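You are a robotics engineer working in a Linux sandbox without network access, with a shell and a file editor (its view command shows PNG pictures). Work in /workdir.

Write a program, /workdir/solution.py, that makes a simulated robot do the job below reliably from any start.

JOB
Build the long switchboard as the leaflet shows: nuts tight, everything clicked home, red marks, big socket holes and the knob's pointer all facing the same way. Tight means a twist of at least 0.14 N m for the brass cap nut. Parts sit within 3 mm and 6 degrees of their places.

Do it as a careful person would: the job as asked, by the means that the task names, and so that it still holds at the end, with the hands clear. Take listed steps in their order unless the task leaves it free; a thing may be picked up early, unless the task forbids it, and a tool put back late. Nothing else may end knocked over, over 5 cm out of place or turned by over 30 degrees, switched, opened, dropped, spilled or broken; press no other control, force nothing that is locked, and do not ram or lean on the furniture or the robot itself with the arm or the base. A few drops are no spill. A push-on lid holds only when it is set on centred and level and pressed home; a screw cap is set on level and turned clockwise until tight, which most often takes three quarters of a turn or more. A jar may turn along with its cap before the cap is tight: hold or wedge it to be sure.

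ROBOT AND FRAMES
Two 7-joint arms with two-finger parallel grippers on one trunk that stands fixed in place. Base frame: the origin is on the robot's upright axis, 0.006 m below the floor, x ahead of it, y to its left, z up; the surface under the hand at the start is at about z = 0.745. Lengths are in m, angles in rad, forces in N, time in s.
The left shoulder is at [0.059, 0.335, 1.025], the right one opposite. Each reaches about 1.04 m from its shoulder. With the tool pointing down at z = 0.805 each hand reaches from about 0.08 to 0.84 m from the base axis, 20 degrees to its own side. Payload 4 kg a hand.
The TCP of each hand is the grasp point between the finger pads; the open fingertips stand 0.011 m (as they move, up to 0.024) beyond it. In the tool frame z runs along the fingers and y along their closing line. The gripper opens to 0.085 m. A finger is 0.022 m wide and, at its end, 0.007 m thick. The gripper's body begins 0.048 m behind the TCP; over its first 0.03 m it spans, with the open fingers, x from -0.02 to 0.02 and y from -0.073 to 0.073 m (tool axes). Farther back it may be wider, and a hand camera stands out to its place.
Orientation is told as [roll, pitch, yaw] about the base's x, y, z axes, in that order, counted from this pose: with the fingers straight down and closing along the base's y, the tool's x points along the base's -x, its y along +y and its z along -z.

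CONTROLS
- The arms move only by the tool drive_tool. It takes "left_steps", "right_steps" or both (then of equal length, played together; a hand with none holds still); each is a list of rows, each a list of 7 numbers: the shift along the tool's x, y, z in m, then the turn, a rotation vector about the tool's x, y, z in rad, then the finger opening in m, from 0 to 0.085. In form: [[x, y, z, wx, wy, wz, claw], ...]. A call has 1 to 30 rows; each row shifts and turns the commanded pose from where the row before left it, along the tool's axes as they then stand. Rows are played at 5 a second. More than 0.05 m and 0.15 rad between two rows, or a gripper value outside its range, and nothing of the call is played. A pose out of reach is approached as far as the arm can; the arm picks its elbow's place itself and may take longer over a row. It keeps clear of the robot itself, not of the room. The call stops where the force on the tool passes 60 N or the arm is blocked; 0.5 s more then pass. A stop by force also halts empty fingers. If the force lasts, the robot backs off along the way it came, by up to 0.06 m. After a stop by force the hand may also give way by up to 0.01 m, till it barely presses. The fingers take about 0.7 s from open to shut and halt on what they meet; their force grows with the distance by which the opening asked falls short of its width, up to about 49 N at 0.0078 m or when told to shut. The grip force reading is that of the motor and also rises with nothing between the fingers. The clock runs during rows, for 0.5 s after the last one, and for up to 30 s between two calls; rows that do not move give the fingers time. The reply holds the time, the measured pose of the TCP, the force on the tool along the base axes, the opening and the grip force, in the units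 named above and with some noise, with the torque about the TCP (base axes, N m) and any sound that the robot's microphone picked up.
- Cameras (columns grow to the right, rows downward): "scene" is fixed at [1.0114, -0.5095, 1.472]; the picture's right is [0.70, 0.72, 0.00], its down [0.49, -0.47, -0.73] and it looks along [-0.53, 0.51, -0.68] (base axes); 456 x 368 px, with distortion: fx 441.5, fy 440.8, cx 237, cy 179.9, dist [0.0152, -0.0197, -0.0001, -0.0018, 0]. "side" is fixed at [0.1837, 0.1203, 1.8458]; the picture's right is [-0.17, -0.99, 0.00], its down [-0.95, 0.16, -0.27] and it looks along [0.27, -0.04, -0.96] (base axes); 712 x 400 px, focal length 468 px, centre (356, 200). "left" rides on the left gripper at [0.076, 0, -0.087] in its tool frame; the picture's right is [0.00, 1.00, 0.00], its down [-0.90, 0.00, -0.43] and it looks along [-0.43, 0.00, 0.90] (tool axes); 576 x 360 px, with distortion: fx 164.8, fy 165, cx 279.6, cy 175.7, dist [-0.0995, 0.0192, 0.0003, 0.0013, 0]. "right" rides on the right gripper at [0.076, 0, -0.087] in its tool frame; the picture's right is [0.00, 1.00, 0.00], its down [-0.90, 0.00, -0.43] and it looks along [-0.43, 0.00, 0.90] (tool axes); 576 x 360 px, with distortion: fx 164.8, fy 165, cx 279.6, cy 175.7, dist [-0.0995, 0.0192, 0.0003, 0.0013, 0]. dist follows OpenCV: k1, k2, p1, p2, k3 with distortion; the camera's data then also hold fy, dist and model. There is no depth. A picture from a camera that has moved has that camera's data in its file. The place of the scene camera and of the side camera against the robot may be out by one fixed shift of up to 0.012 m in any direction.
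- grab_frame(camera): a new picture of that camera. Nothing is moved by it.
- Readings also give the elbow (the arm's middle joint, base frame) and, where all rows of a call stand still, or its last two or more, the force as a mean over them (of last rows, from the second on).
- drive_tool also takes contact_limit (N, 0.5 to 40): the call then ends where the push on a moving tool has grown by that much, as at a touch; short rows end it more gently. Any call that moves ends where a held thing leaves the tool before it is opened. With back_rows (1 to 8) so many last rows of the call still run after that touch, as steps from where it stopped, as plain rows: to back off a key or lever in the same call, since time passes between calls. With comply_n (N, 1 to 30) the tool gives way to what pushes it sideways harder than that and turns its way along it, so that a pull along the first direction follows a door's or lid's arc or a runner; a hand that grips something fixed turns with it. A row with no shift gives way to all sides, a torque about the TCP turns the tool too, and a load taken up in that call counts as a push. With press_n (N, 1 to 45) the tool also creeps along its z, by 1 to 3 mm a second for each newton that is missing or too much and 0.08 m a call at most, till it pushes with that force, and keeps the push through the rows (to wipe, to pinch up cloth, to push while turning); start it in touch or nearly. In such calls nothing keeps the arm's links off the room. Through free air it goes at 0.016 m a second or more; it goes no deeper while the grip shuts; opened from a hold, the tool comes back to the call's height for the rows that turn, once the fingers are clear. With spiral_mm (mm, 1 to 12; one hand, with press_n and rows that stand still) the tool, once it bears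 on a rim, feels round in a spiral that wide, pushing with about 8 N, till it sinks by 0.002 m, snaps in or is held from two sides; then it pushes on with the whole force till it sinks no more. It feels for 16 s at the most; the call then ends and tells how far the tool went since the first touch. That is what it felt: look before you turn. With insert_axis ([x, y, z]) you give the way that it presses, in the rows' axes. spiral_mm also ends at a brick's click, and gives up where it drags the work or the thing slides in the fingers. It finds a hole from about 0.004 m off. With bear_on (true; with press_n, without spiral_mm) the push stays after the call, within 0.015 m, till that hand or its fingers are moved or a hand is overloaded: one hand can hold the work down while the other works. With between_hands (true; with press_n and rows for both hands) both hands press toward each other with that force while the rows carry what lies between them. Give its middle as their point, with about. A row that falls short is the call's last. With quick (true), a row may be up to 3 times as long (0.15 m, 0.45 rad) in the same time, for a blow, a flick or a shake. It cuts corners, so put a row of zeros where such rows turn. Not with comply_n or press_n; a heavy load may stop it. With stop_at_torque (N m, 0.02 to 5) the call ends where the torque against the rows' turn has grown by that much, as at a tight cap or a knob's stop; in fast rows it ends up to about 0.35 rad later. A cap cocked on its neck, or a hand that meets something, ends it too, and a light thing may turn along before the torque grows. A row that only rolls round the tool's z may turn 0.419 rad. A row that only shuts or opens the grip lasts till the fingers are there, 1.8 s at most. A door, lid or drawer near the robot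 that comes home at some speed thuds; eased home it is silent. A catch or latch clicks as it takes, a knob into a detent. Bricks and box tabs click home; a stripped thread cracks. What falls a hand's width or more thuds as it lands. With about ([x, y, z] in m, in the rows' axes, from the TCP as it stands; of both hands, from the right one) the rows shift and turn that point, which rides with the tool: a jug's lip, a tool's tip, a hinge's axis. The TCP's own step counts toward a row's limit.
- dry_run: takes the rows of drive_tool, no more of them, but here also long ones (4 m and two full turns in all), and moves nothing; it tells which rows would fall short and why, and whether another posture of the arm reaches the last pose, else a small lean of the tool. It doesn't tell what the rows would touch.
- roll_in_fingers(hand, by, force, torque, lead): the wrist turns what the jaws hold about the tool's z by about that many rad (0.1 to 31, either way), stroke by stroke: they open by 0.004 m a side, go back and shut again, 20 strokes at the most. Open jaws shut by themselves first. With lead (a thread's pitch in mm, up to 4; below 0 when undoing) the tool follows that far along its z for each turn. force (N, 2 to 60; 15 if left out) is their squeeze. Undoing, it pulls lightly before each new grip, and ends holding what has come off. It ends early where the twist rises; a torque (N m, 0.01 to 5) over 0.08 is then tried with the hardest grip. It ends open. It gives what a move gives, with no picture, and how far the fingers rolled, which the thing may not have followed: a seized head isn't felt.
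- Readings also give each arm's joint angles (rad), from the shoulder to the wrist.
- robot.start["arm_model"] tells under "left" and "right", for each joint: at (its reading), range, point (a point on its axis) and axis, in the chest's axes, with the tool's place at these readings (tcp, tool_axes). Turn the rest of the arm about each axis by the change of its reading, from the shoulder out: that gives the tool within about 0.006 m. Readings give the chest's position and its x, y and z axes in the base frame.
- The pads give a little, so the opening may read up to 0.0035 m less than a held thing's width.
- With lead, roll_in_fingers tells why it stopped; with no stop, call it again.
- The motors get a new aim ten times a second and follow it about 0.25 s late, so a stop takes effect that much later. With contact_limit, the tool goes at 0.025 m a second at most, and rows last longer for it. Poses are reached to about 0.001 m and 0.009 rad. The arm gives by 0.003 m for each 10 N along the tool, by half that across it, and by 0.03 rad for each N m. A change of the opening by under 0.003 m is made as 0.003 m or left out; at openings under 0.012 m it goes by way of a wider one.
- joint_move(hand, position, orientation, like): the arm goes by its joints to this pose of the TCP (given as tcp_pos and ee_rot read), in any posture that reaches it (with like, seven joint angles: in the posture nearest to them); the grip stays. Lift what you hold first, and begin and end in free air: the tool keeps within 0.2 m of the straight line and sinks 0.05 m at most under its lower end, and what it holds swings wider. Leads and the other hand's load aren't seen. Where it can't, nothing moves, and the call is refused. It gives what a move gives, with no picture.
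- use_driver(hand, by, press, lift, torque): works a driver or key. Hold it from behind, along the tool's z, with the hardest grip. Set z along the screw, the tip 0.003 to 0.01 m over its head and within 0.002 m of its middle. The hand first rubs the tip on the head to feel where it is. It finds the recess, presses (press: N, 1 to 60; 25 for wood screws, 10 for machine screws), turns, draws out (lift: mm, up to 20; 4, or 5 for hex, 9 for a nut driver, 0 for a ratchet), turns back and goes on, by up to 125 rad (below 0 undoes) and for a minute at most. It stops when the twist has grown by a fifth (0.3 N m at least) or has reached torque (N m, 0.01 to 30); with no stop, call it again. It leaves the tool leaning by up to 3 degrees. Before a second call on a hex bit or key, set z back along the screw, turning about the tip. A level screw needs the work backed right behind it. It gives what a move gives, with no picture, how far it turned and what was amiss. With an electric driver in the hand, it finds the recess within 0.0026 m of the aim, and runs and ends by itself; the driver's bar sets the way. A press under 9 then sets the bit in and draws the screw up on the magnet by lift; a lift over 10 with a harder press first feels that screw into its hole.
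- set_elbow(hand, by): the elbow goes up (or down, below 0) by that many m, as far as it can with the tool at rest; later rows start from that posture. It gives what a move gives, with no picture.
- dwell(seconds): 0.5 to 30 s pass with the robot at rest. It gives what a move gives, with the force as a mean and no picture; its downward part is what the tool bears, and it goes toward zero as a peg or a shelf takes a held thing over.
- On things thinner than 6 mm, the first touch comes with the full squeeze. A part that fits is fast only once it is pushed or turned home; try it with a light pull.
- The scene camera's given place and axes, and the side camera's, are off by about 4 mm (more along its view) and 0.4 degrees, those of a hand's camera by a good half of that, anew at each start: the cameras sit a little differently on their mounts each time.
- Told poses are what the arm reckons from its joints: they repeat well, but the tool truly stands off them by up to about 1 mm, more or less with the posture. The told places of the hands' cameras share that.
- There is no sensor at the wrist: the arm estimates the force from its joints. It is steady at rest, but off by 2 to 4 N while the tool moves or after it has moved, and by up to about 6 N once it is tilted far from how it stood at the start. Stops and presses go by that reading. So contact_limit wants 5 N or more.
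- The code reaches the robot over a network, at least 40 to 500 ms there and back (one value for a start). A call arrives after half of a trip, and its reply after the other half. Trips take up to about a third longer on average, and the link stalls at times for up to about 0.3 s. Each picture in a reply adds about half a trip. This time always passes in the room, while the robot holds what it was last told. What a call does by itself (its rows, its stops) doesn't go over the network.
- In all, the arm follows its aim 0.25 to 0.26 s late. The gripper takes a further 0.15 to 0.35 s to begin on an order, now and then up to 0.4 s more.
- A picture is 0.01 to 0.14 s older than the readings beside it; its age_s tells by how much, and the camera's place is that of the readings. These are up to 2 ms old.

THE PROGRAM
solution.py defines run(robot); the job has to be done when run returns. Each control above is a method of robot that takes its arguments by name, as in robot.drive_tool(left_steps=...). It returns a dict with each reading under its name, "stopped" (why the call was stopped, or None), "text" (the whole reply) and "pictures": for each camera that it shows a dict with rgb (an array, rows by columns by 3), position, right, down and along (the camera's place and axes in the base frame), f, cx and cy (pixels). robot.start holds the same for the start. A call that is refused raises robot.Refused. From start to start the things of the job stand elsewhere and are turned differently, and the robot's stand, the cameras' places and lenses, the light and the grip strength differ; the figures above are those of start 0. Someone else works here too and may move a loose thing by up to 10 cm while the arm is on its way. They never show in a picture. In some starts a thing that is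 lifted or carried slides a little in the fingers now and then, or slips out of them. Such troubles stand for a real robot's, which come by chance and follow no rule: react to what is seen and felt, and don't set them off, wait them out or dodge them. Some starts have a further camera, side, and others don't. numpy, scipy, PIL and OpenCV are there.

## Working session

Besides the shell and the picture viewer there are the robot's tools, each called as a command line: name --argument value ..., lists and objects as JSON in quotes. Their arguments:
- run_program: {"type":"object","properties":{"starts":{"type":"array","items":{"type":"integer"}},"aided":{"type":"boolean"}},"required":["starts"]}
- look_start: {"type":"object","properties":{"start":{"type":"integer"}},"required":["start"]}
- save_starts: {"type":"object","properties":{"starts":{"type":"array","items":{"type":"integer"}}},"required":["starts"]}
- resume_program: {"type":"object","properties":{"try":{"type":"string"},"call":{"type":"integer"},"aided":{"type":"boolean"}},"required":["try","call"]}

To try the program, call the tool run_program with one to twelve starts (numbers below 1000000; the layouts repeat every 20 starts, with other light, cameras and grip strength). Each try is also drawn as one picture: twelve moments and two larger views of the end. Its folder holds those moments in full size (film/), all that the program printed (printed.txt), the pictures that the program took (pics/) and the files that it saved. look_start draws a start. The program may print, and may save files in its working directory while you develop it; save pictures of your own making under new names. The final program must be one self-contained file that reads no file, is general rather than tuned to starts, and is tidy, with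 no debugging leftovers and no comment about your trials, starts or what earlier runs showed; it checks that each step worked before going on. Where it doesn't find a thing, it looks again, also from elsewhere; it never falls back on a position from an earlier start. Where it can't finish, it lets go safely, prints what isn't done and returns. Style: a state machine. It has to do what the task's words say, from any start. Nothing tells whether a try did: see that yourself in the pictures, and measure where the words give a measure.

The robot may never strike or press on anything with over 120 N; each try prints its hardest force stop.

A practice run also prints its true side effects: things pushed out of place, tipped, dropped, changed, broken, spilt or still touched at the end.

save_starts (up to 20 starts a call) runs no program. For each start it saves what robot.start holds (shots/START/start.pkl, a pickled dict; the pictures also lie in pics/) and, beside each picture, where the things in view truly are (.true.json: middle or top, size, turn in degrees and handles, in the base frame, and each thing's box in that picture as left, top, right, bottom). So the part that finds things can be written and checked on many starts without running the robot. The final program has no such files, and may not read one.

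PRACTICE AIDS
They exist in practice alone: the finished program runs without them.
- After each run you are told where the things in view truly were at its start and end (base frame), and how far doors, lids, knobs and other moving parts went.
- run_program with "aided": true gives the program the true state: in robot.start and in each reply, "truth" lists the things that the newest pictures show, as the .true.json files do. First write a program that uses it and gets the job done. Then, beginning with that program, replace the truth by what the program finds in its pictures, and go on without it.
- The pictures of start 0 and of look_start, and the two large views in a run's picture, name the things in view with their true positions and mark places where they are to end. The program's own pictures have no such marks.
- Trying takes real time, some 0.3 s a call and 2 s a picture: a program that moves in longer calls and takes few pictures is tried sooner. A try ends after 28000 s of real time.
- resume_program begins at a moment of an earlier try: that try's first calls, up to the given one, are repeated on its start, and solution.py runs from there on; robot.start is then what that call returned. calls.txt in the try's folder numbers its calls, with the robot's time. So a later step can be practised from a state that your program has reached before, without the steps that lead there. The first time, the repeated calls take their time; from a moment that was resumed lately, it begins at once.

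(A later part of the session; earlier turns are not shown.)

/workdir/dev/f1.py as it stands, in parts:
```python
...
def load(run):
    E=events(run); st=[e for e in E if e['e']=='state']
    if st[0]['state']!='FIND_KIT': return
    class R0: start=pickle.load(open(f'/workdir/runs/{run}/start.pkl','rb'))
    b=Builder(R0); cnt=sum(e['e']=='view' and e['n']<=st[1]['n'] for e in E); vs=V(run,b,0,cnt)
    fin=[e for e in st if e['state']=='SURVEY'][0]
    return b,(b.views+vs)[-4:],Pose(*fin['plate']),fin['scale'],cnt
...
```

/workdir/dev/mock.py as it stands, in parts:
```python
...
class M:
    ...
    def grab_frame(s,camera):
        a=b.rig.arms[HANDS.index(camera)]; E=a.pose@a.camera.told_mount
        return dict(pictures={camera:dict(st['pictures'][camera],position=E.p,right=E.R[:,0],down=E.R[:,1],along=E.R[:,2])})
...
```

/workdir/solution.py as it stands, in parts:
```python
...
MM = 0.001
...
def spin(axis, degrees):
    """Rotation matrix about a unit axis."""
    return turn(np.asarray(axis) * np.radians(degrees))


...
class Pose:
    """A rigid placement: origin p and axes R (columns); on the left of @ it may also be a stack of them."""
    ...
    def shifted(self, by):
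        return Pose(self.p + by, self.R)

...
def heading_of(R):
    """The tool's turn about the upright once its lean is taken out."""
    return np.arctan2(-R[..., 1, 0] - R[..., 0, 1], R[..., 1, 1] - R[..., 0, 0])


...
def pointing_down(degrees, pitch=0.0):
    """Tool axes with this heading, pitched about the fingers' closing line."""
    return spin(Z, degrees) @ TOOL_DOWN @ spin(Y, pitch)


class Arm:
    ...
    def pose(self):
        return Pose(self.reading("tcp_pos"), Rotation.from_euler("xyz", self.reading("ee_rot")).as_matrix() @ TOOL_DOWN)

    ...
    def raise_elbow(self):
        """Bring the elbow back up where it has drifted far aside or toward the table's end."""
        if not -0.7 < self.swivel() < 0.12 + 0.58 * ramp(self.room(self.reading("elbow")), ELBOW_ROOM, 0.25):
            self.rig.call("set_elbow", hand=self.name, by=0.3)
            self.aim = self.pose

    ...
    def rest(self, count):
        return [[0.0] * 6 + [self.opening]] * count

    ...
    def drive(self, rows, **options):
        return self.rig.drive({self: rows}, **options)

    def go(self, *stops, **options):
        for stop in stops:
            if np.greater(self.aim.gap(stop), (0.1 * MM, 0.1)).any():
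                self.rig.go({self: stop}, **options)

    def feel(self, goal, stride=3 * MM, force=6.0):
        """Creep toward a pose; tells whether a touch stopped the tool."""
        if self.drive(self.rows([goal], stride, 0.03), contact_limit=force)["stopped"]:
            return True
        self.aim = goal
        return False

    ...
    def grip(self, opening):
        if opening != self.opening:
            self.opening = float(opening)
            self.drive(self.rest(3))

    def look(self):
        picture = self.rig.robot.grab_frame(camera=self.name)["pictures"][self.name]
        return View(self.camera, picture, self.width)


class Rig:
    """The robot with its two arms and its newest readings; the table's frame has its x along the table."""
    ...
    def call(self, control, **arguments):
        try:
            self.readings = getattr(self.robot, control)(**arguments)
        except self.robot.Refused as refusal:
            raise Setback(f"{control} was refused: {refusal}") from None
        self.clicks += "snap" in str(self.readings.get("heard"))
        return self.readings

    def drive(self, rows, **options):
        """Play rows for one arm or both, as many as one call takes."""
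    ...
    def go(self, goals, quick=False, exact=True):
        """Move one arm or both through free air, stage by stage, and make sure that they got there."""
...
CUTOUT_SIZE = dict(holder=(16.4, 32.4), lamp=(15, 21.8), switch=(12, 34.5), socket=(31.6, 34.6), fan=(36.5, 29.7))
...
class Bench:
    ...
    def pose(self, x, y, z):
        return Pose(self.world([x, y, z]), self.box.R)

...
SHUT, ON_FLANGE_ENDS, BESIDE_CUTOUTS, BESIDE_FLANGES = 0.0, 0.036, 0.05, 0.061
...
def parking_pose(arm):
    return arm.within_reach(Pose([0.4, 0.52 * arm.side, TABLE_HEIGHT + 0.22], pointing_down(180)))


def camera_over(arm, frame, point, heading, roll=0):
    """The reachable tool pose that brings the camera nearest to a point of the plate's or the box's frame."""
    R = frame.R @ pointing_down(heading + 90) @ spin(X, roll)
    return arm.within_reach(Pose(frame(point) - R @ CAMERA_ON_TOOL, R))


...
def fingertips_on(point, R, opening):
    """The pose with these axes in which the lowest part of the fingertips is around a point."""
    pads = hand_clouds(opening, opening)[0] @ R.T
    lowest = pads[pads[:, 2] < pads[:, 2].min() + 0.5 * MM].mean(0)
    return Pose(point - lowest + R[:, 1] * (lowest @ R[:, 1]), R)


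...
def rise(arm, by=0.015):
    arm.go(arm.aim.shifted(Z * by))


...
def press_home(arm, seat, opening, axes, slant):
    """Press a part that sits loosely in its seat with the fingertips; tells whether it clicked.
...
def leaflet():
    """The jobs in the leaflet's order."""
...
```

run_program --starts '[60,61,62,63,64,65,66,67,68,69,70,71]'

```text
start 60: the program ran to its end; ended at 1494 s after 784 calls; force stops 0; side effects: none; picture: runs/031_start60/film.png
truly, at the start (base frame, m): long cover plate middle [0.468, 0.011, 0.772], turned -85.0 degrees; brass cap nut middle [0.427, -0.356, 0.764], turned -80.0 degrees; brass cap nut middle [0.498, -0.259, 0.764], turned -59.0 degrees; clip-in socket middle [0.596, -0.209, 0.769], turned -85.0 degrees; clip-in socket middle [0.684, -0.248, 0.756], turned -88.0 degrees; clip-in switch middle [0.643, 0.301, 0.757], turned 118.0 degrees; clip-in switch middle [0.634, 0.397, 0.757], turned -106.0 degrees; clip-in switch middle [0.553, 0.297, 0.771], turned -85.0 degrees; clip-in switch middle [0.558, 0.244, 0.771], turned -85.0 degrees; clip-in switch middle [0.38, 0.179, 0.769], turned -159.0 degrees; fuse holder middle [0.42, 0.473, 0.756], turned 136.0 degrees; pilot lamp module middle [0.486, 0.415, 0.769], turned 87.0 degrees; fan speed module middle [0.487, -0.427, 0.768], turned -84.0 degrees; fuse carrier middle [0.367, 0.062, 0.756], turned -160.0 degrees; fan speed knob middle [0.385, -0.267, 0.753], turned 111.0 degrees; long varnished back box middle [0.577, 0.02, 0.786], turned -85.0 degrees
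truly, at the end (base frame, m): long cover plate middle [0.576, 0.02, 0.804], turned -85.0 degrees; brass cap nut middle [0.563, 0.182, 0.812], turned -98.0 degrees; brass cap nut middle [0.59, -0.141, 0.812], turned -138.0 degrees; clip-in socket middle [0.573, 0.053, 0.8], turned -85.0 degrees; clip-in socket middle [0.581, -0.036, 0.8], turned -85.0 degrees; clip-in switch middle [0.569, 0.109, 0.801], turned -85.0 degrees; clip-in switch middle [0.584, -0.07, 0.801], turned -85.0 degrees; clip-in switch middle [0.57, 0.087, 0.801], turned -85.0 degrees; clip-in switch middle [0.576, 0.02, 0.801], turned -85.0 degrees; clip-in switch middle [0.578, -0.003, 0.801], turned -85.0 degrees; fuse holder middle [0.565, 0.154, 0.8], turned 95.0 degrees; pilot lamp module middle [0.567, 0.132, 0.801], turned -86.0 degrees; fan speed module middle [0.586, -0.103, 0.806], turned -85.0 degrees; fuse carrier middle [0.565, 0.154, 0.81], turned -85.0 degrees; fan speed knob middle [0.586, -0.103, 0.819], turned -84.0 degrees; yellow link plug middle [0.559, 0.517, 0.75], turned 104.0 degrees
lamp at -112 mm, PICK: the fingers closed to 40 mm instead of 55 mm
The switchboard is built.

start 61: the program ran to its end; ended at 1469 s after 753 calls; force stops 0; side effects: none; picture: runs/031_start61/film.png
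truly, at the start (base frame, m): long cover plate middle [0.44, 0.041, 0.768], turned -85.0 degrees; brass cap nut middle [0.412, -0.316, 0.76], turned 81.0 degrees; brass cap nut middle [0.491, -0.239, 0.76], turned -96.0 degrees; clip-in socket middle [0.565, -0.171, 0.765], turned -85.0 degrees; clip-in socket middle [0.665, -0.258, 0.759], turned 28.0 degrees; clip-in switch middle [0.511, 0.423, 0.767], turned -85.0 degrees; clip-in switch middle [0.611, 0.34, 0.754], turned 166.0 degrees; clip-in switch middle [0.523, 0.364, 0.766], turned -165.0 degrees; clip-in switch middle [0.525, 0.267, 0.767], turned -85.0 degrees; clip-in switch middle [0.328, 0.128, 0.754], turned 177.0 degrees; fuse holder middle [0.465, 0.299, 0.764], turned -164.0 degrees; pilot lamp module middle [0.313, 0.394, 0.754], turned 114.0 degrees; fan speed module middle [0.579, -0.318, 0.772], turned -85.0 degrees; fuse carrier middle [0.456, -0.174, 0.76], turned 172.0 degrees; fan speed knob middle [0.672, -0.35, 0.75], turned -30.0 degrees; long varnished back box middle [0.545, 0.051, 0.782], turned -85.0 degrees
truly, at the end (base frame, m): long cover plate middle [0.545, 0.051, 0.799], turned -85.0 degrees; brass cap nut middle [0.56, -0.105, 0.807], turned -178.0 degrees; brass cap nut middle [0.531, 0.208, 0.807], turned 35.0 degrees; clip-in socket middle [0.542, 0.083, 0.795], turned -85.0 degrees; clip-in socket middle [0.55, -0.003, 0.795], turned -85.0 degrees; clip-in switch middle [0.545, 0.051, 0.796], turned -85.0 degrees; clip-in switch middle [0.537, 0.138, 0.796], turned -84.0 degrees; clip-in switch middle [0.553, -0.036, 0.796], turned -85.0 degrees; clip-in switch middle [0.539, 0.116, 0.796], turned -85.0 degrees; clip-in switch middle [0.547, 0.029, 0.796],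 turned -85.0 degrees; fuse holder middle [0.533, 0.181, 0.795], turned -84.0 degrees; pilot lamp module middle [0.535, 0.159, 0.796], turned 95.0 degrees; fan speed module middle [0.556, -0.068, 0.801], turned -85.0 degrees; fuse carrier middle [0.533, 0.181, 0.805], turned -84.0 degrees; fan speed knob middle [0.556, -0.068, 0.813], turned -85.0 degrees; yellow link plug middle [0.599, -0.482, 0.747], turned 127.0 degrees
The switchboard is built.

start 62: the program ran to its end; ended at 1321 s after 719 calls; force stops 0; side effects: none; picture: runs/031_start62/film.png
truly, at the start (base frame, m): long cover plate middle [0.442, -0.035, 0.77], turned -86.0 degrees; brass cap nut middle [0.669, -0.278, 0.749], turned 149.0 degrees; brass cap nut middle [0.669, -0.341, 0.749], turned -121.0 degrees; clip-in socket middle [0.571, -0.26, 0.767], turned -86.0 degrees; clip-in socket middle [0.629, -0.436, 0.766], turned 166.0 degrees; clip-in switch middle [0.523, 0.366, 0.768], turned -86.0 degrees; clip-in switch middle [0.625, 0.254, 0.754], turned 82.0 degrees; clip-in switch middle [0.531, 0.257, 0.768], turned -86.0 degrees; clip-in switch middle [0.611, 0.32, 0.754], turned 108.0 degrees; clip-in switch middle [0.508, 0.434, 0.754], turned -12.0 degrees; fuse holder middle [0.348, 0.34, 0.765], turned -65.0 degrees; pilot lamp module middle [0.365, 0.268, 0.766], turned 164.0 degrees; fan speed module middle [0.524, -0.417, 0.771], turned -108.0 degrees; fuse carrier middle [0.359, -0.189, 0.749], turned -79.0 degrees; fan speed knob middle [0.483, -0.319, 0.762], turned -9.0 degrees; long varnished back box middle [0.553, -0.026, 0.784], turned -86.0 degrees
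truly, at the end (base frame, m): long cover plate middle [0.553, -0.026, 0.802], turned -86.0 degrees; brass cap nut middle [0.54, 0.139, 0.81], turned -14.0 degrees; brass cap nut middle [0.565, -0.191, 0.81], turned 37.0 degrees; clip-in socket middle [0.558, -0.083, 0.798], turned -86.0 degrees; clip-in socket middle [0.551, 0.008, 0.798], turned -85.0 degrees; clip-in switch middle [0.56, -0.118, 0.799], turned -85.0 degrees; clip-in switch middle [0.546, 0.065, 0.799], turned -86.0 degrees; clip-in switch middle [0.555, -0.049, 0.799], turned -85.0 degrees; clip-in switch middle [0.548, 0.042, 0.799], turned -85.0 degrees; clip-in switch middle [0.553, -0.026, 0.799], turned -85.0 degrees; fuse holder middle [0.543, 0.111, 0.798], turned -85.0 degrees; pilot lamp module middle [0.545, 0.088, 0.799], turned 96.0 degrees; fan speed module middle [0.563, -0.152, 0.804], turned -86.0 degrees; fuse carrier middle [0.543, 0.111, 0.808], turned 95.0 degrees; fan speed knob middle [0.563, -0.152, 0.817], turned -87.0 degrees; yellow link plug middle [0.5, 0.49, 0.747], turned 83.0 degrees
The switchboard is built.

start 63: the program ran to its end; ended at 1526 s after 796 calls; force stops 0; side effects: none; picture: runs/031_start63/film.png
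truly, at the start (base frame, m): long cover plate middle [0.393, 0.05, 0.771], turned -88.0 degrees; brass cap nut middle [0.302, -0.331, 0.752], turned 56.0 degrees; brass cap nut middle [0.365, -0.303, 0.763], turned -136.0 degrees; clip-in socket middle [0.504, -0.166, 0.768], turned -88.0 degrees; clip-in socket middle [0.587, -0.341, 0.761], turned 104.0 degrees; clip-in switch middle [0.485, 0.421, 0.769], turned -88.0 degrees; clip-in switch middle [0.528, 0.386, 0.768], turned -109.0 degrees; clip-in switch middle [0.578, 0.296, 0.754], turned 27.0 degrees; clip-in switch middle [0.49, 0.267, 0.769], turned -88.0 degrees; clip-in switch middle [0.565, 0.483, 0.756], turned -14.0 degrees; fuse holder middle [0.504, 0.513, 0.755], turned -166.0 degrees; pilot lamp module middle [0.297, 0.22, 0.756], turned 162.0 degrees; fan speed module middle [0.416, -0.368, 0.761], turned -2.0 degrees; fuse carrier middle [0.29, -0.034, 0.752], turned 144.0 degrees; fan speed knob middle [0.421, -0.3, 0.764], turned -63.0 degrees; long varnished back box middle [0.497, 0.053, 0.784], turned -88.0 degrees
truly, at the end (base frame, m): long cover plate middle [0.498, 0.052, 0.801], turned -88.0 degrees; brass cap nut middle [0.494, 0.207, 0.809], turned -145.0 degrees; brass cap nut middle [0.503, -0.103, 0.809], turned -91.0 degrees; clip-in socket middle [0.5, -0.002, 0.797], turned -88.0 degrees; clip-in socket middle [0.497, 0.084, 0.797], turned -88.0 degrees; clip-in switch middle [0.496, 0.116, 0.798], turned -88.0 degrees; clip-in switch middle [0.499, 0.03, 0.798], turned -88.0 degrees; clip-in switch middle [0.501, -0.034, 0.798], turned -88.0 degrees; clip-in switch middle [0.498, 0.052, 0.798], turned -88.0 degrees; clip-in switch middle [0.496, 0.138, 0.798],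 turned -88.0 degrees; fuse holder middle [0.494, 0.18, 0.797], turned 92.0 degrees; pilot lamp module middle [0.495, 0.159, 0.798], turned -88.0 degrees; fan speed module middle [0.502, -0.066, 0.803], turned -88.0 degrees; fuse carrier middle [0.494, 0.18, 0.807], turned 92.0 degrees; fan speed knob middle [0.502, -0.066, 0.815], turned -88.0 degrees; yellow link plug middle [0.466, 0.594, 0.75], turned 102.0 degrees
switch at +22 mm, PICK: the part did not come free
The switchboard is built.

start 64: the program ran to its end; ended at 1845 s after 824 calls; force stops 0; side effects: none; picture: runs/031_start64/film.png
truly, at the start (base frame, m): long cover plate middle [0.455, 0.02, 0.767], turned -94.0 degrees; brass cap nut middle [0.626, -0.321, 0.748], turned -107.0 degrees; brass cap nut middle [0.35, -0.227, 0.748], turned 144.0 degrees; clip-in socket middle [0.546, -0.209, 0.764], turned -94.0 degrees; clip-in socket middle [0.342, -0.292, 0.751], turned -92.0 degrees; clip-in switch middle [0.652, 0.306, 0.752], turned -174.0 degrees; clip-in switch middle [0.662, 0.217, 0.75], turned 148.0 degrees; clip-in switch middle [0.579, 0.283, 0.766], turned -94.0 degrees; clip-in switch middle [0.575, 0.231, 0.766], turned -94.0 degrees; clip-in switch middle [0.443, 0.308, 0.765], turned -168.0 degrees; fuse holder middle [0.503, 0.44, 0.751], turned -79.0 degrees; pilot lamp module middle [0.433, 0.465, 0.752], turned -147.0 degrees; fan speed module middle [0.492, -0.342, 0.769], turned -36.0 degrees; fuse carrier middle [0.354, -0.162, 0.748], turned 172.0 degrees; fan speed knob middle [0.635, -0.235, 0.749], turned -130.0 degrees; long varnished back box middle [0.561, 0.013, 0.781], turned -94.0 degrees
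truly, at the end (base frame, m): long cover plate middle [0.561, 0.014, 0.798], turned -94.0 degrees; brass cap nut middle [0.551, -0.144, 0.806], turned 63.0 degrees; brass cap nut middle [0.571, 0.171, 0.806], turned -90.0 degrees; clip-in socket middle [0.563, 0.047, 0.794], turned -93.0 degrees; clip-in socket middle [0.558, -0.04, 0.794], turned -94.0 degrees; clip-in switch middle [0.567, 0.101, 0.795], turned -93.0 degrees; clip-in switch middle [0.556, -0.073, 0.795], turned -94.0 degrees; clip-in switch middle [0.561, 0.014, 0.795], turned -93.0 degrees; clip-in switch middle [0.565, 0.079, 0.795], turned -94.0 degrees; clip-in switch middle [0.56, -0.008, 0.795], turned -94.0 degrees; fuse holder middle [0.569, 0.145, 0.794], turned 86.0 degrees; pilot lamp module middle [0.568, 0.123, 0.795], turned 86.0 degrees; fan speed module middle [0.554, -0.106, 0.8], turned -94.0 degrees; fuse carrier middle [0.569, 0.145, 0.804], turned 86.0 degrees; fan speed knob middle [0.554, -0.106, 0.812], turned -95.0 degrees; yellow link plug middle [0.514, -0.493, 0.746], turned 90.0 degrees
socket at -34 mm, ALIGN: it slipped out of the fingers
The switchboard is built.

start 65: the program ran to its end; ended at 1916 s after 993 calls; force stops 0; side effects: none; picture: runs/031_start65/film.png
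truly, at the start (base frame, m): long cover plate middle [0.465, 0.073, 0.775], turned -89.0 degrees; brass cap nut middle [0.671, -0.202, 0.755], turned -59.0 degrees; brass cap nut middle [0.574, -0.231, 0.767], turned 4.0 degrees; clip-in socket middle [0.623, -0.143, 0.771], turned -105.0 degrees; clip-in socket middle [0.628, -0.345, 0.759], turned 102.0 degrees; clip-in switch middle [0.563, 0.446, 0.773], turned -89.0 degrees; clip-in switch middle [0.564, 0.395, 0.773], turned 91.0 degrees; clip-in switch middle [0.645, 0.446, 0.76], turned -151.0 degrees; clip-in switch middle [0.619, 0.348, 0.771], turned -119.0 degrees; clip-in switch middle [0.42, 0.379, 0.771], turned -3.0 degrees; fuse holder middle [0.343, 0.222, 0.759], turned 2.0 degrees; pilot lamp module middle [0.452, 0.53, 0.76], turned 11.0 degrees; fan speed module middle [0.452, -0.324, 0.776], turned -27.0 degrees; fuse carrier middle [0.398, -0.149, 0.767], turned -131.0 degrees; fan speed knob middle [0.381, -0.193, 0.761], turned 83.0 degrees; long varnished back box middle [0.57, 0.076, 0.788], turned -89.0 degrees
truly, at the end (base frame, m): long cover plate middle [0.571, 0.076, 0.805], turned -89.0 degrees; brass cap nut middle [0.573, -0.08, 0.813], turned 1.0 degrees; brass cap nut middle [0.568, 0.232, 0.813], turned 124.0 degrees; clip-in socket middle [0.571, 0.022, 0.801], turned -89.0 degrees; clip-in socket middle [0.57, 0.108, 0.801], turned -89.0 degrees; clip-in switch middle [0.571, 0.054, 0.802], turned -89.0 degrees; clip-in switch middle [0.571, 0.076, 0.802], turned -89.0 degrees; clip-in switch middle [0.57, 0.14, 0.802], turned -89.0 degrees; clip-in switch middle [0.572, -0.011, 0.802], turned -89.0 degrees; clip-in switch middle [0.569, 0.162, 0.802], turned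 -89.0 degrees; fuse holder middle [0.569, 0.205, 0.801], turned 91.0 degrees; pilot lamp module middle [0.569, 0.184, 0.802], turned -89.0 degrees; fan speed module middle [0.572, -0.043, 0.807], turned -89.0 degrees; fuse carrier middle [0.569, 0.205, 0.811], turned -89.0 degrees; fan speed knob middle [0.572, -0.043, 0.819], turned -89.0 degrees; yellow link plug middle [0.555, 0.583, 0.754], turned 118.0 degrees
switch at +90 mm, PICK: the fingers closed to 0 mm instead of 52 mm
The switchboard is built.

start 66: the program ran to its end; ended at 1601 s after 873 calls; force stops 0; side effects: none; picture: runs/031_start66/film.png
truly, at the start (base frame, m): long cover plate middle [0.48, 0.078, 0.771], turned -95.0 degrees; brass cap nut middle [0.445, -0.177, 0.763], turned -77.0 degrees; brass cap nut middle [0.486, -0.216, 0.763], turned 172.0 degrees; clip-in socket middle [0.661, -0.08, 0.755], turned -15.0 degrees; clip-in socket middle [0.467, -0.343, 0.762], turned 176.0 degrees; clip-in switch middle [0.611, 0.422, 0.769], turned -169.0 degrees; clip-in switch middle [0.716, 0.408, 0.757], turned 3.0 degrees; clip-in switch middle [0.682, 0.247, 0.757], turned -21.0 degrees; clip-in switch middle [0.687, 0.345, 0.762], turned -78.0 degrees; clip-in switch middle [0.43, 0.313, 0.768], turned 85.0 degrees; fuse holder middle [0.538, 0.526, 0.755], turned -116.0 degrees; pilot lamp module middle [0.452, 0.386, 0.768], turned -4.0 degrees; fan speed module middle [0.645, -0.248, 0.761], turned 12.0 degrees; fuse carrier middle [0.579, -0.39, 0.752], turned 172.0 degrees; fan speed knob middle [0.365, -0.297, 0.759], turned -86.0 degrees; long varnished back box middle [0.586, 0.069, 0.785], turned -95.0 degrees
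truly, at the end (base frame, m): long cover plate middle [0.586, 0.07, 0.802], turned -95.0 degrees; brass cap nut middle [0.6, 0.227, 0.81], turned 44.0 degrees; brass cap nut middle [0.573, -0.088, 0.81], turned -93.0 degrees; clip-in socket middle [0.589, 0.103, 0.798], turned -95.0 degrees; clip-in socket middle [0.581, 0.016, 0.798], turned -95.0 degrees; clip-in switch middle [0.579, -0.017, 0.799], turned -95.0 degrees; clip-in switch middle [0.593, 0.157, 0.799], turned -95.0 degrees; clip-in switch middle [0.586, 0.07, 0.799], turned -95.0 degrees; clip-in switch middle [0.584, 0.048, 0.799], turned -95.0 degrees; clip-in switch middle [0.591, 0.136, 0.799], turned -95.0 degrees; fuse holder middle [0.597, 0.201, 0.798], turned 85.0 degrees; pilot lamp module middle [0.595, 0.179, 0.799], turned -95.0 degrees; fan speed module middle [0.576, -0.05, 0.804], turned -95.0 degrees; fuse carrier middle [0.597, 0.201, 0.808], turned -95.0 degrees; fan speed knob middle [0.576, -0.05, 0.817], turned -95.0 degrees; yellow link plug middle [0.622, -0.459, 0.75], turned 36.0 degrees
socket at +56 mm, ALIGN: it slipped out of the fingers
The switchboard is built.

start 67: the program ran to its end; ended at 1413 s after 800 calls; force stops 0; side effects: none; picture: runs/031_start67/film.png
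truly, at the start (base frame, m): long cover plate middle [0.516, 0.003, 0.768], turned -84.0 degrees; brass cap nut middle [0.485, -0.327, 0.759], turned 103.0 degrees; brass cap nut middle [0.453, -0.354, 0.748], turned 19.0 degrees; clip-in socket middle [0.651, -0.213, 0.765], turned -84.0 degrees; clip-in socket middle [0.742, -0.232, 0.751], turned 29.0 degrees; clip-in switch middle [0.582, 0.4, 0.766], turned -84.0 degrees; clip-in switch middle [0.675, 0.411, 0.752], turned 39.0 degrees; clip-in switch middle [0.594, 0.293, 0.766], turned -84.0 degrees; clip-in switch middle [0.697, 0.252, 0.75], turned -171.0 degrees; clip-in switch middle [0.415, 0.076, 0.752], turned 154.0 degrees; fuse holder middle [0.622, 0.481, 0.751], turned -121.0 degrees; pilot lamp module middle [0.436, 0.405, 0.765], turned -98.0 degrees; fan speed module middle [0.727, -0.421, 0.762], turned 87.0 degrees; fuse carrier middle [0.413, 0.005, 0.748], turned 20.0 degrees; fan speed knob middle [0.613, -0.402, 0.76], turned 116.0 degrees; switchboard kit board middle [0.565, 0.009, 0.755], turned -84.0 degrees
truly, at the end (base frame, m): long cover plate middle [0.626, 0.015, 0.799], turned -83.0 degrees; brass cap nut middle [0.644, -0.146, 0.807], turned 89.0 degrees; brass cap nut middle [0.607, 0.177, 0.807], turned 12.0 degrees; clip-in socket middle [0.622, 0.048, 0.795], turned -83.0 degrees; clip-in socket middle [0.633, -0.041, 0.795], turned -84.0 degrees; clip-in switch middle [0.626, 0.015, 0.797], turned -83.0 degrees; clip-in switch middle [0.616, 0.104, 0.797], turned -83.0 degrees; clip-in switch middle [0.618, 0.082, 0.797], turned -83.0 degrees; clip-in switch middle [0.637, -0.075, 0.797], turned -83.0 degrees; clip-in switch middle [0.629, -0.008, 0.797], turned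 -83.0 degrees; fuse holder middle [0.61, 0.149, 0.795], turned 97.0 degrees; pilot lamp module middle [0.613, 0.127, 0.797], turned -83.0 degrees; fan speed module middle [0.641, -0.108, 0.801], turned -83.0 degrees; fuse carrier middle [0.61, 0.149, 0.806], turned 97.0 degrees; fan speed knob middle [0.641, -0.108, 0.814], turned -84.0 degrees; yellow link plug middle [0.554, 0.603, 0.746], turned 88.0 degrees
The switchboard is built.

start 68: the program ran to its end; ended at 1698 s after 925 calls; force stops 0; side effects: none; picture: runs/031_start68/film.png
truly, at the start (base frame, m): long cover plate middle [0.614, -0.009, 0.763], turned -83.0 degrees; brass cap nut middle [0.675, -0.379, 0.755], turned -179.0 degrees; brass cap nut middle [0.697, -0.324, 0.755], turned 43.0 degrees; clip-in socket middle [0.746, -0.218, 0.761], turned -83.0 degrees; clip-in socket middle [0.853, -0.356, 0.747], turned 60.0 degrees; clip-in switch middle [0.765, 0.315, 0.749], turned 96.0 degrees; clip-in switch middle [0.682, 0.324, 0.762], turned 97.0 degrees; clip-in switch middle [0.75, 0.237, 0.76], turned 137.0 degrees; clip-in switch middle [0.763, 0.386, 0.749], turned -177.0 degrees; clip-in switch middle [0.481, 0.417, 0.746], turned -100.0 degrees; fuse holder middle [0.499, 0.206, 0.747], turned -2.0 degrees; pilot lamp module middle [0.617, 0.298, 0.761], turned 25.0 degrees; fan speed module middle [0.763, -0.365, 0.767], turned -83.0 degrees; fuse carrier middle [0.708, -0.43, 0.744], turned -39.0 degrees; fan speed knob middle [0.591, -0.388, 0.756], turned -84.0 degrees; switchboard kit board middle [0.661, -0.003, 0.752], turned -83.0 degrees
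truly, at the end (base frame, m): long cover plate middle [0.72, 0.004, 0.794], turned -83.0 degrees; brass cap nut middle [0.701, 0.16, 0.802], turned -161.0 degrees; brass cap nut middle [0.738, -0.153, 0.802], turned 11.0 degrees; clip-in socket middle [0.716, 0.037, 0.79], turned -83.0 degrees; clip-in socket middle [0.726, -0.05, 0.79], turned -83.0 degrees; clip-in switch middle [0.72, 0.004, 0.791], turned -82.0 degrees; clip-in switch middle [0.712, 0.069, 0.791], turned -83.0 degrees; clip-in switch middle [0.722, -0.018, 0.791], turned -83.0 degrees; clip-in switch middle [0.709, 0.091, 0.791], turned -83.0 degrees; clip-in switch middle [0.73, -0.082, 0.791], turned -83.0 degrees; fuse holder middle [0.704, 0.134, 0.79], turned -83.0 degrees; pilot lamp module middle [0.706, 0.112, 0.791], turned -83.0 degrees; fan speed module middle [0.734, -0.115, 0.796], turned -83.0 degrees; fuse carrier middle [0.704, 0.134, 0.8], turned -83.0 degrees; fan speed knob middle [0.734, -0.115, 0.808], turned -84.0 degrees; yellow link plug middle [0.696, 0.575, 0.742], turned 138.0 degrees
The switchboard is built.

start 69: the program ran to its end; ended at 1639 s after 825 calls; force stops 0; side effects: none; picture: runs/031_start69/film.png
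truly, at the start (base frame, m): long cover plate middle [0.371, 0.102, 0.763], turned -85.0 degrees; brass cap nut middle [0.394, -0.148, 0.755], turned 42.0 degrees; brass cap nut middle [0.565, -0.302, 0.755], turned 37.0 degrees; clip-in socket middle [0.503, -0.118, 0.76], turned -85.0 degrees; clip-in socket middle [0.598, -0.184, 0.747], turned -153.0 degrees; clip-in switch middle [0.541, 0.503, 0.748], turned 166.0 degrees; clip-in switch middle [0.577, 0.373, 0.748], turned 177.0 degrees; clip-in switch middle [0.45, 0.443, 0.762], turned -106.0 degrees; clip-in switch middle [0.46, 0.339, 0.762], turned -85.0 degrees; clip-in switch middle [0.43, 0.554, 0.748], turned 52.0 degrees; fuse holder middle [0.288, 0.369, 0.759], turned -62.0 degrees; pilot lamp module middle [0.26, 0.253, 0.748], turned 180.0 degrees; fan speed module middle [0.374, -0.301, 0.765], turned 9.0 degrees; fuse carrier middle [0.291, -0.125, 0.743], turned -153.0 degrees; fan speed knob middle [0.44, -0.176, 0.756], turned -72.0 degrees; long varnished back box middle [0.481, 0.113, 0.778], turned -85.0 degrees
truly, at the end (base frame, m): long cover plate middle [0.483, 0.112, 0.795], turned -84.0 degrees; brass cap nut middle [0.466, 0.276, 0.803], turned -67.0 degrees; brass cap nut middle [0.498, -0.051, 0.803], turned -112.0 degrees; clip-in socket middle [0.488, 0.056, 0.791], turned -85.0 degrees; clip-in socket middle [0.48, 0.146, 0.791], turned -85.0 degrees; clip-in switch middle [0.474, 0.203, 0.793], turned -84.0 degrees; clip-in switch middle [0.492, 0.022, 0.793], turned -85.0 degrees; clip-in switch middle [0.485, 0.089, 0.793], turned -84.0 degrees; clip-in switch middle [0.476, 0.18, 0.793], turned -84.0 degrees; clip-in switch middle [0.483, 0.112, 0.793], turned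 -84.0 degrees; fuse holder middle [0.47, 0.248, 0.791], turned 95.0 degrees; pilot lamp module middle [0.472, 0.225, 0.793], turned -84.0 degrees; fan speed module middle [0.495, -0.012, 0.798], turned -85.0 degrees; fuse carrier middle [0.47, 0.248, 0.802], turned -85.0 degrees; fan speed knob middle [0.495, -0.012, 0.81], turned -85.0 degrees; yellow link plug middle [0.432, 0.613, 0.741], turned 131.0 degrees
The switchboard is built.

start 70: the program ran to its end; ended at 1882 s after 937 calls; force stops 0; side effects: none; picture: runs/031_start70/film.png
truly, at the start (base frame, m): long cover plate middle [0.609, 0.005, 0.761], turned -84.0 degrees; brass cap nut middle [0.614, -0.32, 0.753], turned -50.0 degrees; brass cap nut middle [0.543, -0.364, 0.741], turned -165.0 degrees; clip-in socket middle [0.739, -0.21, 0.758], turned -84.0 degrees; clip-in socket middle [0.841, -0.346, 0.745], turned 35.0 degrees; clip-in switch middle [0.772, 0.363, 0.754], turned 95.0 degrees; clip-in switch middle [0.683, 0.364, 0.759], turned 99.0 degrees; clip-in switch middle [0.775, 0.225, 0.746], turned -158.0 degrees; clip-in switch middle [0.692, 0.271, 0.759], turned -105.0 degrees; clip-in switch middle [0.581, 0.327, 0.759], turned -41.0 degrees; fuse holder middle [0.671, 0.472, 0.745], turned -11.0 degrees; pilot lamp module middle [0.754, 0.445, 0.746], turned 76.0 degrees; fan speed module middle [0.753, -0.36, 0.764], turned -84.0 degrees; fuse carrier middle [0.515, -0.009, 0.741], turned 158.0 degrees; fan speed knob middle [0.653, -0.399, 0.754], turned 71.0 degrees; switchboard kit board middle [0.657, 0.009, 0.749], turned -84.0 degrees
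truly, at the end (base frame, m): long cover plate middle [0.717, 0.015, 0.792], turned -85.0 degrees; brass cap nut middle [0.732, -0.144, 0.8], turned -122.0 degrees; brass cap nut middle [0.702, 0.175, 0.8], turned -112.0 degrees; clip-in socket middle [0.713, 0.049, 0.788], turned -85.0 degrees; clip-in socket middle [0.722, -0.04, 0.788], turned -84.0 degrees; clip-in switch middle [0.725, -0.073, 0.789], turned -84.0 degrees; clip-in switch middle [0.71, 0.082, 0.789], turned -85.0 degrees; clip-in switch middle [0.708, 0.104, 0.789], turned -84.0 degrees; clip-in switch middle [0.717, 0.015, 0.789], turned -85.0 degrees; clip-in switch middle [0.719, -0.007, 0.789], turned -85.0 degrees; fuse holder middle [0.704, 0.148, 0.788], turned -84.0 degrees; pilot lamp module middle [0.706, 0.126, 0.789], turned -84.0 degrees; fan speed module middle [0.728, -0.106, 0.794], turned -85.0 degrees; fuse carrier middle [0.704, 0.148, 0.798], turned -84.0 degrees; fan speed knob middle [0.728, -0.106, 0.807], turned -83.0 degrees; yellow link plug middle [0.673, 0.569, 0.739], turned 137.0 degrees
The switchboard is built.

start 71: the program ran to its end; ended at 1518 s after 811 calls; force stops 0; side effects: none; picture: runs/031_start71/film.png
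truly, at the start (base frame, m): long cover plate middle [0.579, 0.08, 0.767], turned -86.0 degrees; brass cap nut middle [0.764, -0.179, 0.759], turned 160.0 degrees; brass cap nut middle [0.657, -0.217, 0.759], turned -179.0 degrees; clip-in socket middle [0.701, -0.139, 0.765], turned -86.0 degrees; clip-in socket middle [0.545, -0.305, 0.763], turned 29.0 degrees; clip-in switch middle [0.662, 0.466, 0.766], turned -86.0 degrees; clip-in switch middle [0.669, 0.313, 0.766], turned -25.0 degrees; clip-in switch middle [0.666, 0.392, 0.766], turned 98.0 degrees; clip-in switch middle [0.751, 0.451, 0.75], turned 30.0 degrees; clip-in switch middle [0.496, 0.228, 0.764], turned 24.0 degrees; fuse holder middle [0.46, 0.433, 0.751], turned 53.0 degrees; pilot lamp module middle [0.538, 0.526, 0.753], turned 2.0 degrees; fan speed module middle [0.626, -0.301, 0.769], turned 39.0 degrees; fuse carrier middle [0.513, -0.049, 0.759], turned 134.0 degrees; fan speed knob middle [0.615, -0.186, 0.76], turned -175.0 degrees; switchboard kit board middle [0.627, 0.083, 0.755], turned -86.0 degrees
truly, at the end (base frame, m): long cover plate middle [0.687, 0.086, 0.798], turned -86.0 degrees; brass cap nut middle [0.676, 0.246, 0.806], turned -16.0 degrees; brass cap nut middle [0.698, -0.073, 0.806], turned -25.0 degrees; clip-in socket middle [0.685, 0.119, 0.794], turned -86.0 degrees; clip-in socket middle [0.691, 0.031, 0.794], turned -86.0 degrees; clip-in switch middle [0.687, 0.086, 0.796], turned -86.0 degrees; clip-in switch middle [0.688, 0.064, 0.796], turned -87.0 degrees; clip-in switch middle [0.682, 0.153, 0.796], turned -86.0 degrees; clip-in switch middle [0.693, -0.002, 0.796], turned -86.0 degrees; clip-in switch middle [0.681, 0.175, 0.796], turned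 -86.0 degrees; fuse holder middle [0.678, 0.219, 0.794], turned -86.0 degrees; pilot lamp module middle [0.679, 0.197, 0.796], turned -86.0 degrees; fan speed module middle [0.695, -0.035, 0.801], turned -86.0 degrees; fuse carrier middle [0.678, 0.219, 0.805], turned -86.0 degrees; fan speed knob middle [0.695, -0.035, 0.813], turned -86.0 degrees; yellow link plug middle [0.721, 0.658, 0.746], turned 127.0 degrees
The switchboard is built.
```

```bash
cd /workdir && cmp solution.py /tmp/solution_v1.py && echo same
ls runs/031_start64 runs/031_start64/film; for s in 60 61 62 63 64 65 66 67 68 69 70 71; do echo "$s: $(tr '\n' '|' < runs/031_start$s/printed.txt) rolls $(grep -c roll_in runs/031_start$s/calls.txt)"; done; df -h /workdir | tail -1
```

```text
same
runs/031_start64:
calls.txt
film
film.png
pics
printed.txt
solution.py

runs/031_start64/film:
00_0s.png
01_38s.png
02_73s.png
03_113s.png
04_179s.png
05_252s.png
06_620s.png
07_927s.png
08_1206s.png
09_1412s.png
10_1649s.png
11_1845s.png
60: lamp at -112 mm, PICK: the fingers closed to 40 mm instead of 55 mm|The switchboard is built.| rolls 6
61: The switchboard is built.| rolls 6
62: The switchboard is built.| rolls 5
63: switch at +22 mm, PICK: the part did not come free|The switchboard is built.| rolls 4
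64: socket at -34 mm, ALIGN: it slipped out of the fingers|The switchboard is built.| rolls 6
65: switch at +90 mm, PICK: the fingers closed to 0 mm instead of 52 mm|The switchboard is built.| rolls 6
66: socket at +56 mm, ALIGN: it slipped out of the fingers|The switchboard is built.| rolls 6
67: The switchboard is built.| rolls 4
68: The switchboard is built.| rolls 6
69: The switchboard is built.| rolls 6
70: The switchboard is built.| rolls 6
71: The switchboard is built.| rolls 6
/dev/vda        252G  5.3G   76G   7% /
```

View /workdir/runs/031_start64/film.png

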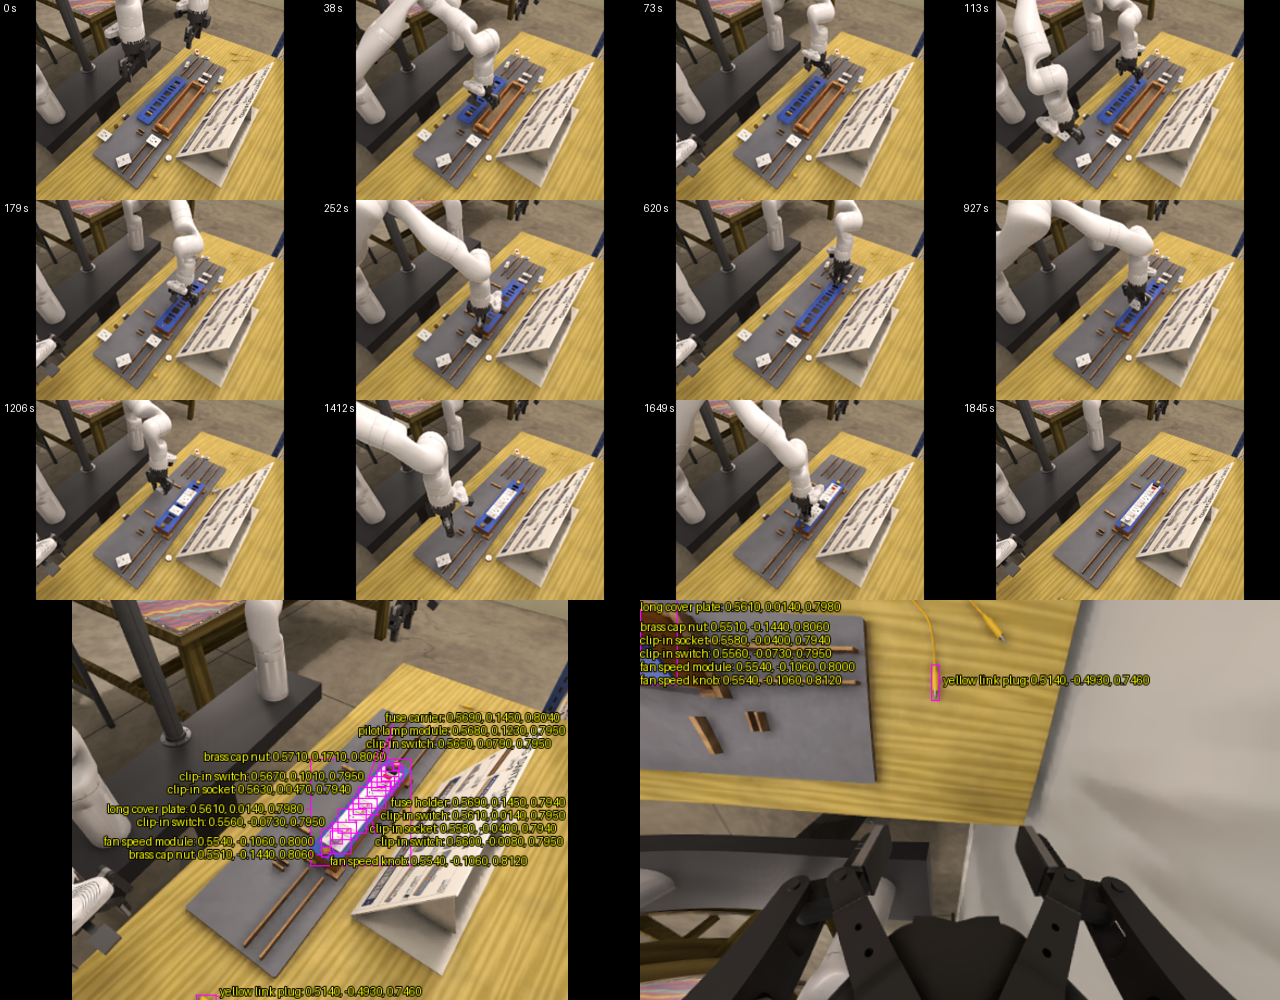

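save_starts --starts '[62]'

```text
shots/62: start.pkl, pics/000_scene.true.json, pics/000_right.true.json, pics/000_left.true.json, pics/000_side.true.json
```

```bash
cd /workdir && tail -2 runs/031_start62/calls.txt && cat > dev/x4.py <<'EOF'


def run(robot):
    import pickle, traceback
    def log(*a): print(*a, file=open('log.txt', 'a'))
    class R:
        start = pickle.load(open('/workdir/shots/62/start.pkl', 'rb')); Refused = robot.Refused
        def __getattr__(s, n): return getattr(robot, n)
    try:
        rig = Rig(R()); rig.call('dwell', seconds=0.5)
        for a in rig.arms: a.aim = a.pose
        def truth(cam='scene'): return robot.grab_frame(camera=cam)['truth']
        T = truth(); P = [t for t in T if t['name'] == 'long cover plate'][0]
        plate = Pose(np.array(P['centre']) + Z * .0015, spin(Z, P['yaw'])); rig.table = plate
        nuts = sorted([t for t in T if 'nut' in t['name']], key=lambda t: -t['centre'][1])
        k = np.linalg.norm(np.subtract(*[t['centre'] for t in nuts])) / .326
        for a, t in zip(rig.arms, nuts):
            a.go(camera_over(a, plate, [0, 0.03, 0.17], 180), quick=True); a.raise_elbow()
            cv2.imwrite(f'top_{a.name}.png', a.look().rgb[..., ::-1])
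            c = np.array(t['centre']); G = fingertips_on(c - Z * .0007, pointing_down(180), .0188)
            a.go(G.shifted(Z * .06), quick=True); a.raise_elbow(); a.grip(.031); a.go(G.shifted(Z * .02)); a.feel(G); a.grip(0)
            def state(tag):
                r = rig.call('dwell', seconds=1.0)
                n = min([t for t in truth() if 'nut' in t['name']], key=lambda t: np.linalg.norm(t['centre'] - c))
                log(a.name, tag, 'hand %.1f' % np.degrees(heading_of(a.pose.R)), 'nut', n['yaw'], 'Tz', r[a.name + '_torque'][2], 'w', a.width)
            state('grip')
            for i in range(7):
                r = a.drive([[0, 0, 0, 0, 0, 0.008, 0]] + a.rest(2)); state('step')
                if abs(rig.readings[a.name + '_torque'][2]) > .4: break
            a.grip(.031); state('open'); rise(a, .05)
            for j in leaflet()[3:]:
                if (j.x <= 0) == (a.side > 0):
                    seat = plate @ Pose(np.array([j.x, 0, j.z]) * MM * k); op = ON_FLANGE_ENDS if j.kind in CUTOUT_SIZE else SHUT
                    axes = centring_axes if j.kind == 'knob' else touching_axes
                    a.grip(op); a.go(fingertips_on(seat.p + Z * .05, axes(a, seat), op)); a.raise_elbow()
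                    try: log(j, 'clicked again:', press_home(a, seat, op, axes, .18))
                    except Setback as e: log(j, e)
                    rise(a, .04)
            a.go(parking_pose(a), quick=True)
        for t in truth():
            o = min([u for u in T if u['name'] == t['name']] or [t], key=lambda u: np.linalg.norm(np.subtract(u['centre'], t['centre'])))
            log(t['name'], 'dz %.1f' % ((t['centre'][2] - o['centre'][2]) * 1e3), 'tilt', o['tilt'])
    except Exception: log(traceback.format_exc())
EOF
cat src/*.py dev/x4.py > solution.py
```

```text
718 1319.1 s drive_tool
719 1320.7 s drive_tool
```

resume_program --try "031_start62" --call 719 --aided true

```text
start 62: the program ran to its end; ended at 1637 s after 221 calls; force stops 0; side effects: none; picture: runs/033_start62/film.png
truly, at the start (base frame, m): long cover plate middle [0.442, -0.035, 0.77], turned -86.0 degrees; brass cap nut middle [0.669, -0.278, 0.749], turned 149.0 degrees; brass cap nut middle [0.669, -0.341, 0.749], turned -121.0 degrees; clip-in socket middle [0.571, -0.26, 0.767], turned -86.0 degrees; clip-in socket middle [0.629, -0.436, 0.766], turned 166.0 degrees; clip-in switch middle [0.523, 0.366, 0.768], turned -86.0 degrees; clip-in switch middle [0.625, 0.254, 0.754], turned 82.0 degrees; clip-in switch middle [0.531, 0.257, 0.768], turned -86.0 degrees; clip-in switch middle [0.611, 0.32, 0.754], turned 108.0 degrees; clip-in switch middle [0.508, 0.434, 0.754], turned -12.0 degrees; fuse holder middle [0.348, 0.34, 0.765], turned -65.0 degrees; pilot lamp module middle [0.365, 0.268, 0.766], turned 164.0 degrees; fan speed module middle [0.524, -0.417, 0.771], turned -108.0 degrees; fuse carrier middle [0.359, -0.189, 0.749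], turned -79.0 degrees; fan speed knob middle [0.483, -0.319, 0.762], turned -9.0 degrees; long varnished back box middle [0.553, -0.026, 0.784], turned -86.0 degrees
truly, at the end (base frame, m): long cover plate middle [0.556, -0.027, 0.802], turned -86.0 degrees; brass cap nut middle [0.542, 0.138, 0.81], turned -13.0 degrees; brass cap nut middle [0.568, -0.192, 0.81], turned 37.0 degrees; clip-in socket middle [0.56, -0.084, 0.798], turned -86.0 degrees; clip-in socket middle [0.553, 0.007, 0.798], turned -85.0 degrees; clip-in switch middle [0.563, -0.118, 0.799], turned -85.0 degrees; clip-in switch middle [0.549, 0.065, 0.799], turned -86.0 degrees; clip-in switch middle [0.558, -0.05, 0.799], turned -85.0 degrees; clip-in switch middle [0.551, 0.042, 0.799], turned -85.0 degrees; clip-in switch middle [0.556, -0.027, 0.799], turned -85.0 degrees; fuse holder middle [0.545, 0.11, 0.798], turned -85.0 degrees; pilot lamp module middle [0.547, 0.087, 0.799], turned 96.0 degrees; fan speed module middle [0.565, -0.153, 0.804], turned -86.0 degrees; fuse carrier middle [0.545, 0.11, 0.808], turned 95.0 degrees; fan speed knob middle [0.565, -0.153, 0.817], turned -87.0 degrees; yellow link plug middle [0.5, 0.49, 0.747], turned 83.0 degrees
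```

```bash
cd /workdir && cat src/*.py > solution.py && cmp solution.py /tmp/solution_v1.py && echo "restored"; cat runs/033_start62/log.txt; python - <<'EOF'
import cv2
im=cv2.imread('/workdir/runs/033_start62/top_left.png'); cv2.imwrite('/tmp/a.png',cv2.resize(im[60:360],None,fx=2.2,fy=2.2,interpolation=cv2.INTER_CUBIC))
EOF
```

```text
restored
left grip hand -179.8 nut -14.0 Tz 0.02 w 0.0
left step hand 179.7 nut -14.0 Tz -0.01 w 0.0
left step hand 179.2 nut -14.0 Tz 0.01 w 0.0
left step hand 178.7 nut -14.0 Tz 0.03 w 0.0
left step hand 178.2 nut -14.0 Tz -0.09 w 0.0
left step hand 177.7 nut -14.0 Tz 0.06 w 0.0
left step hand 177.2 nut -14.0 Tz 0.09 w 0.0
left step hand 176.7 nut -14.0 Tz -0.05 w 0.0
left open hand 176.7 nut -14.0 Tz -0.04 w 0.0308
socket at -34 mm clicked again: False
switch at -90 mm clicked again: False
switch at -68 mm clicked again: False
switch at +0 mm clicked again: False
holder at -135 mm clicked again: False
lamp at -112 mm clicked again: False
carrier at -135 mm clicked again: False
right grip hand 180.0 nut 37.0 Tz 0.03 w 0.0
right step hand 179.5 nut 37.0 Tz 0.12 w 0.0
right step hand 179.0 nut 37.0 Tz 0.08 w 0.0
right step hand 178.5 nut 37.0 Tz 0.13 w 0.0
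right step hand 178.0 nut 37.0 Tz 0.06 w 0.0
right step hand 178.0 nut 37.0 Tz 0.05 w 0.0
right step hand 177.5 nut 37.0 Tz 0.12 w 0.0
right step hand 177.0 nut 37.0 Tz 0.19 w 0.0
right open hand 177.0 nut 37.0 Tz 0.21 w 0.0308
socket at +56 mm clicked again: False
switch at +22 mm clicked again: False
switch at +90 mm clicked again: False
fan at +124 mm clicked again: False
knob at +124 mm clicked again: False
long cover plate dz 0.0 tilt 0
brass cap nut dz 0.0 tilt 0
brass cap nut dz 0.0 tilt 0
clip-in socket dz 0.0 tilt 0
clip-in socket dz 0.0 tilt 0
clip-in switch dz 0.0 tilt 0
clip-in switch dz 0.0 tilt 0
clip-in switch dz 0.0 tilt 0
clip-in switch dz 0.0 tilt 0
clip-in switch dz 0.0 tilt 0
fuse holder dz 0.0 tilt 0
pilot lamp module dz 0.0 tilt 0
fan speed module dz 0.0 tilt 0
fuse carrier dz 0.0 tilt 0
fan speed knob dz 0.0 tilt 0
yellow link plug dz 0.0 tilt 90
```

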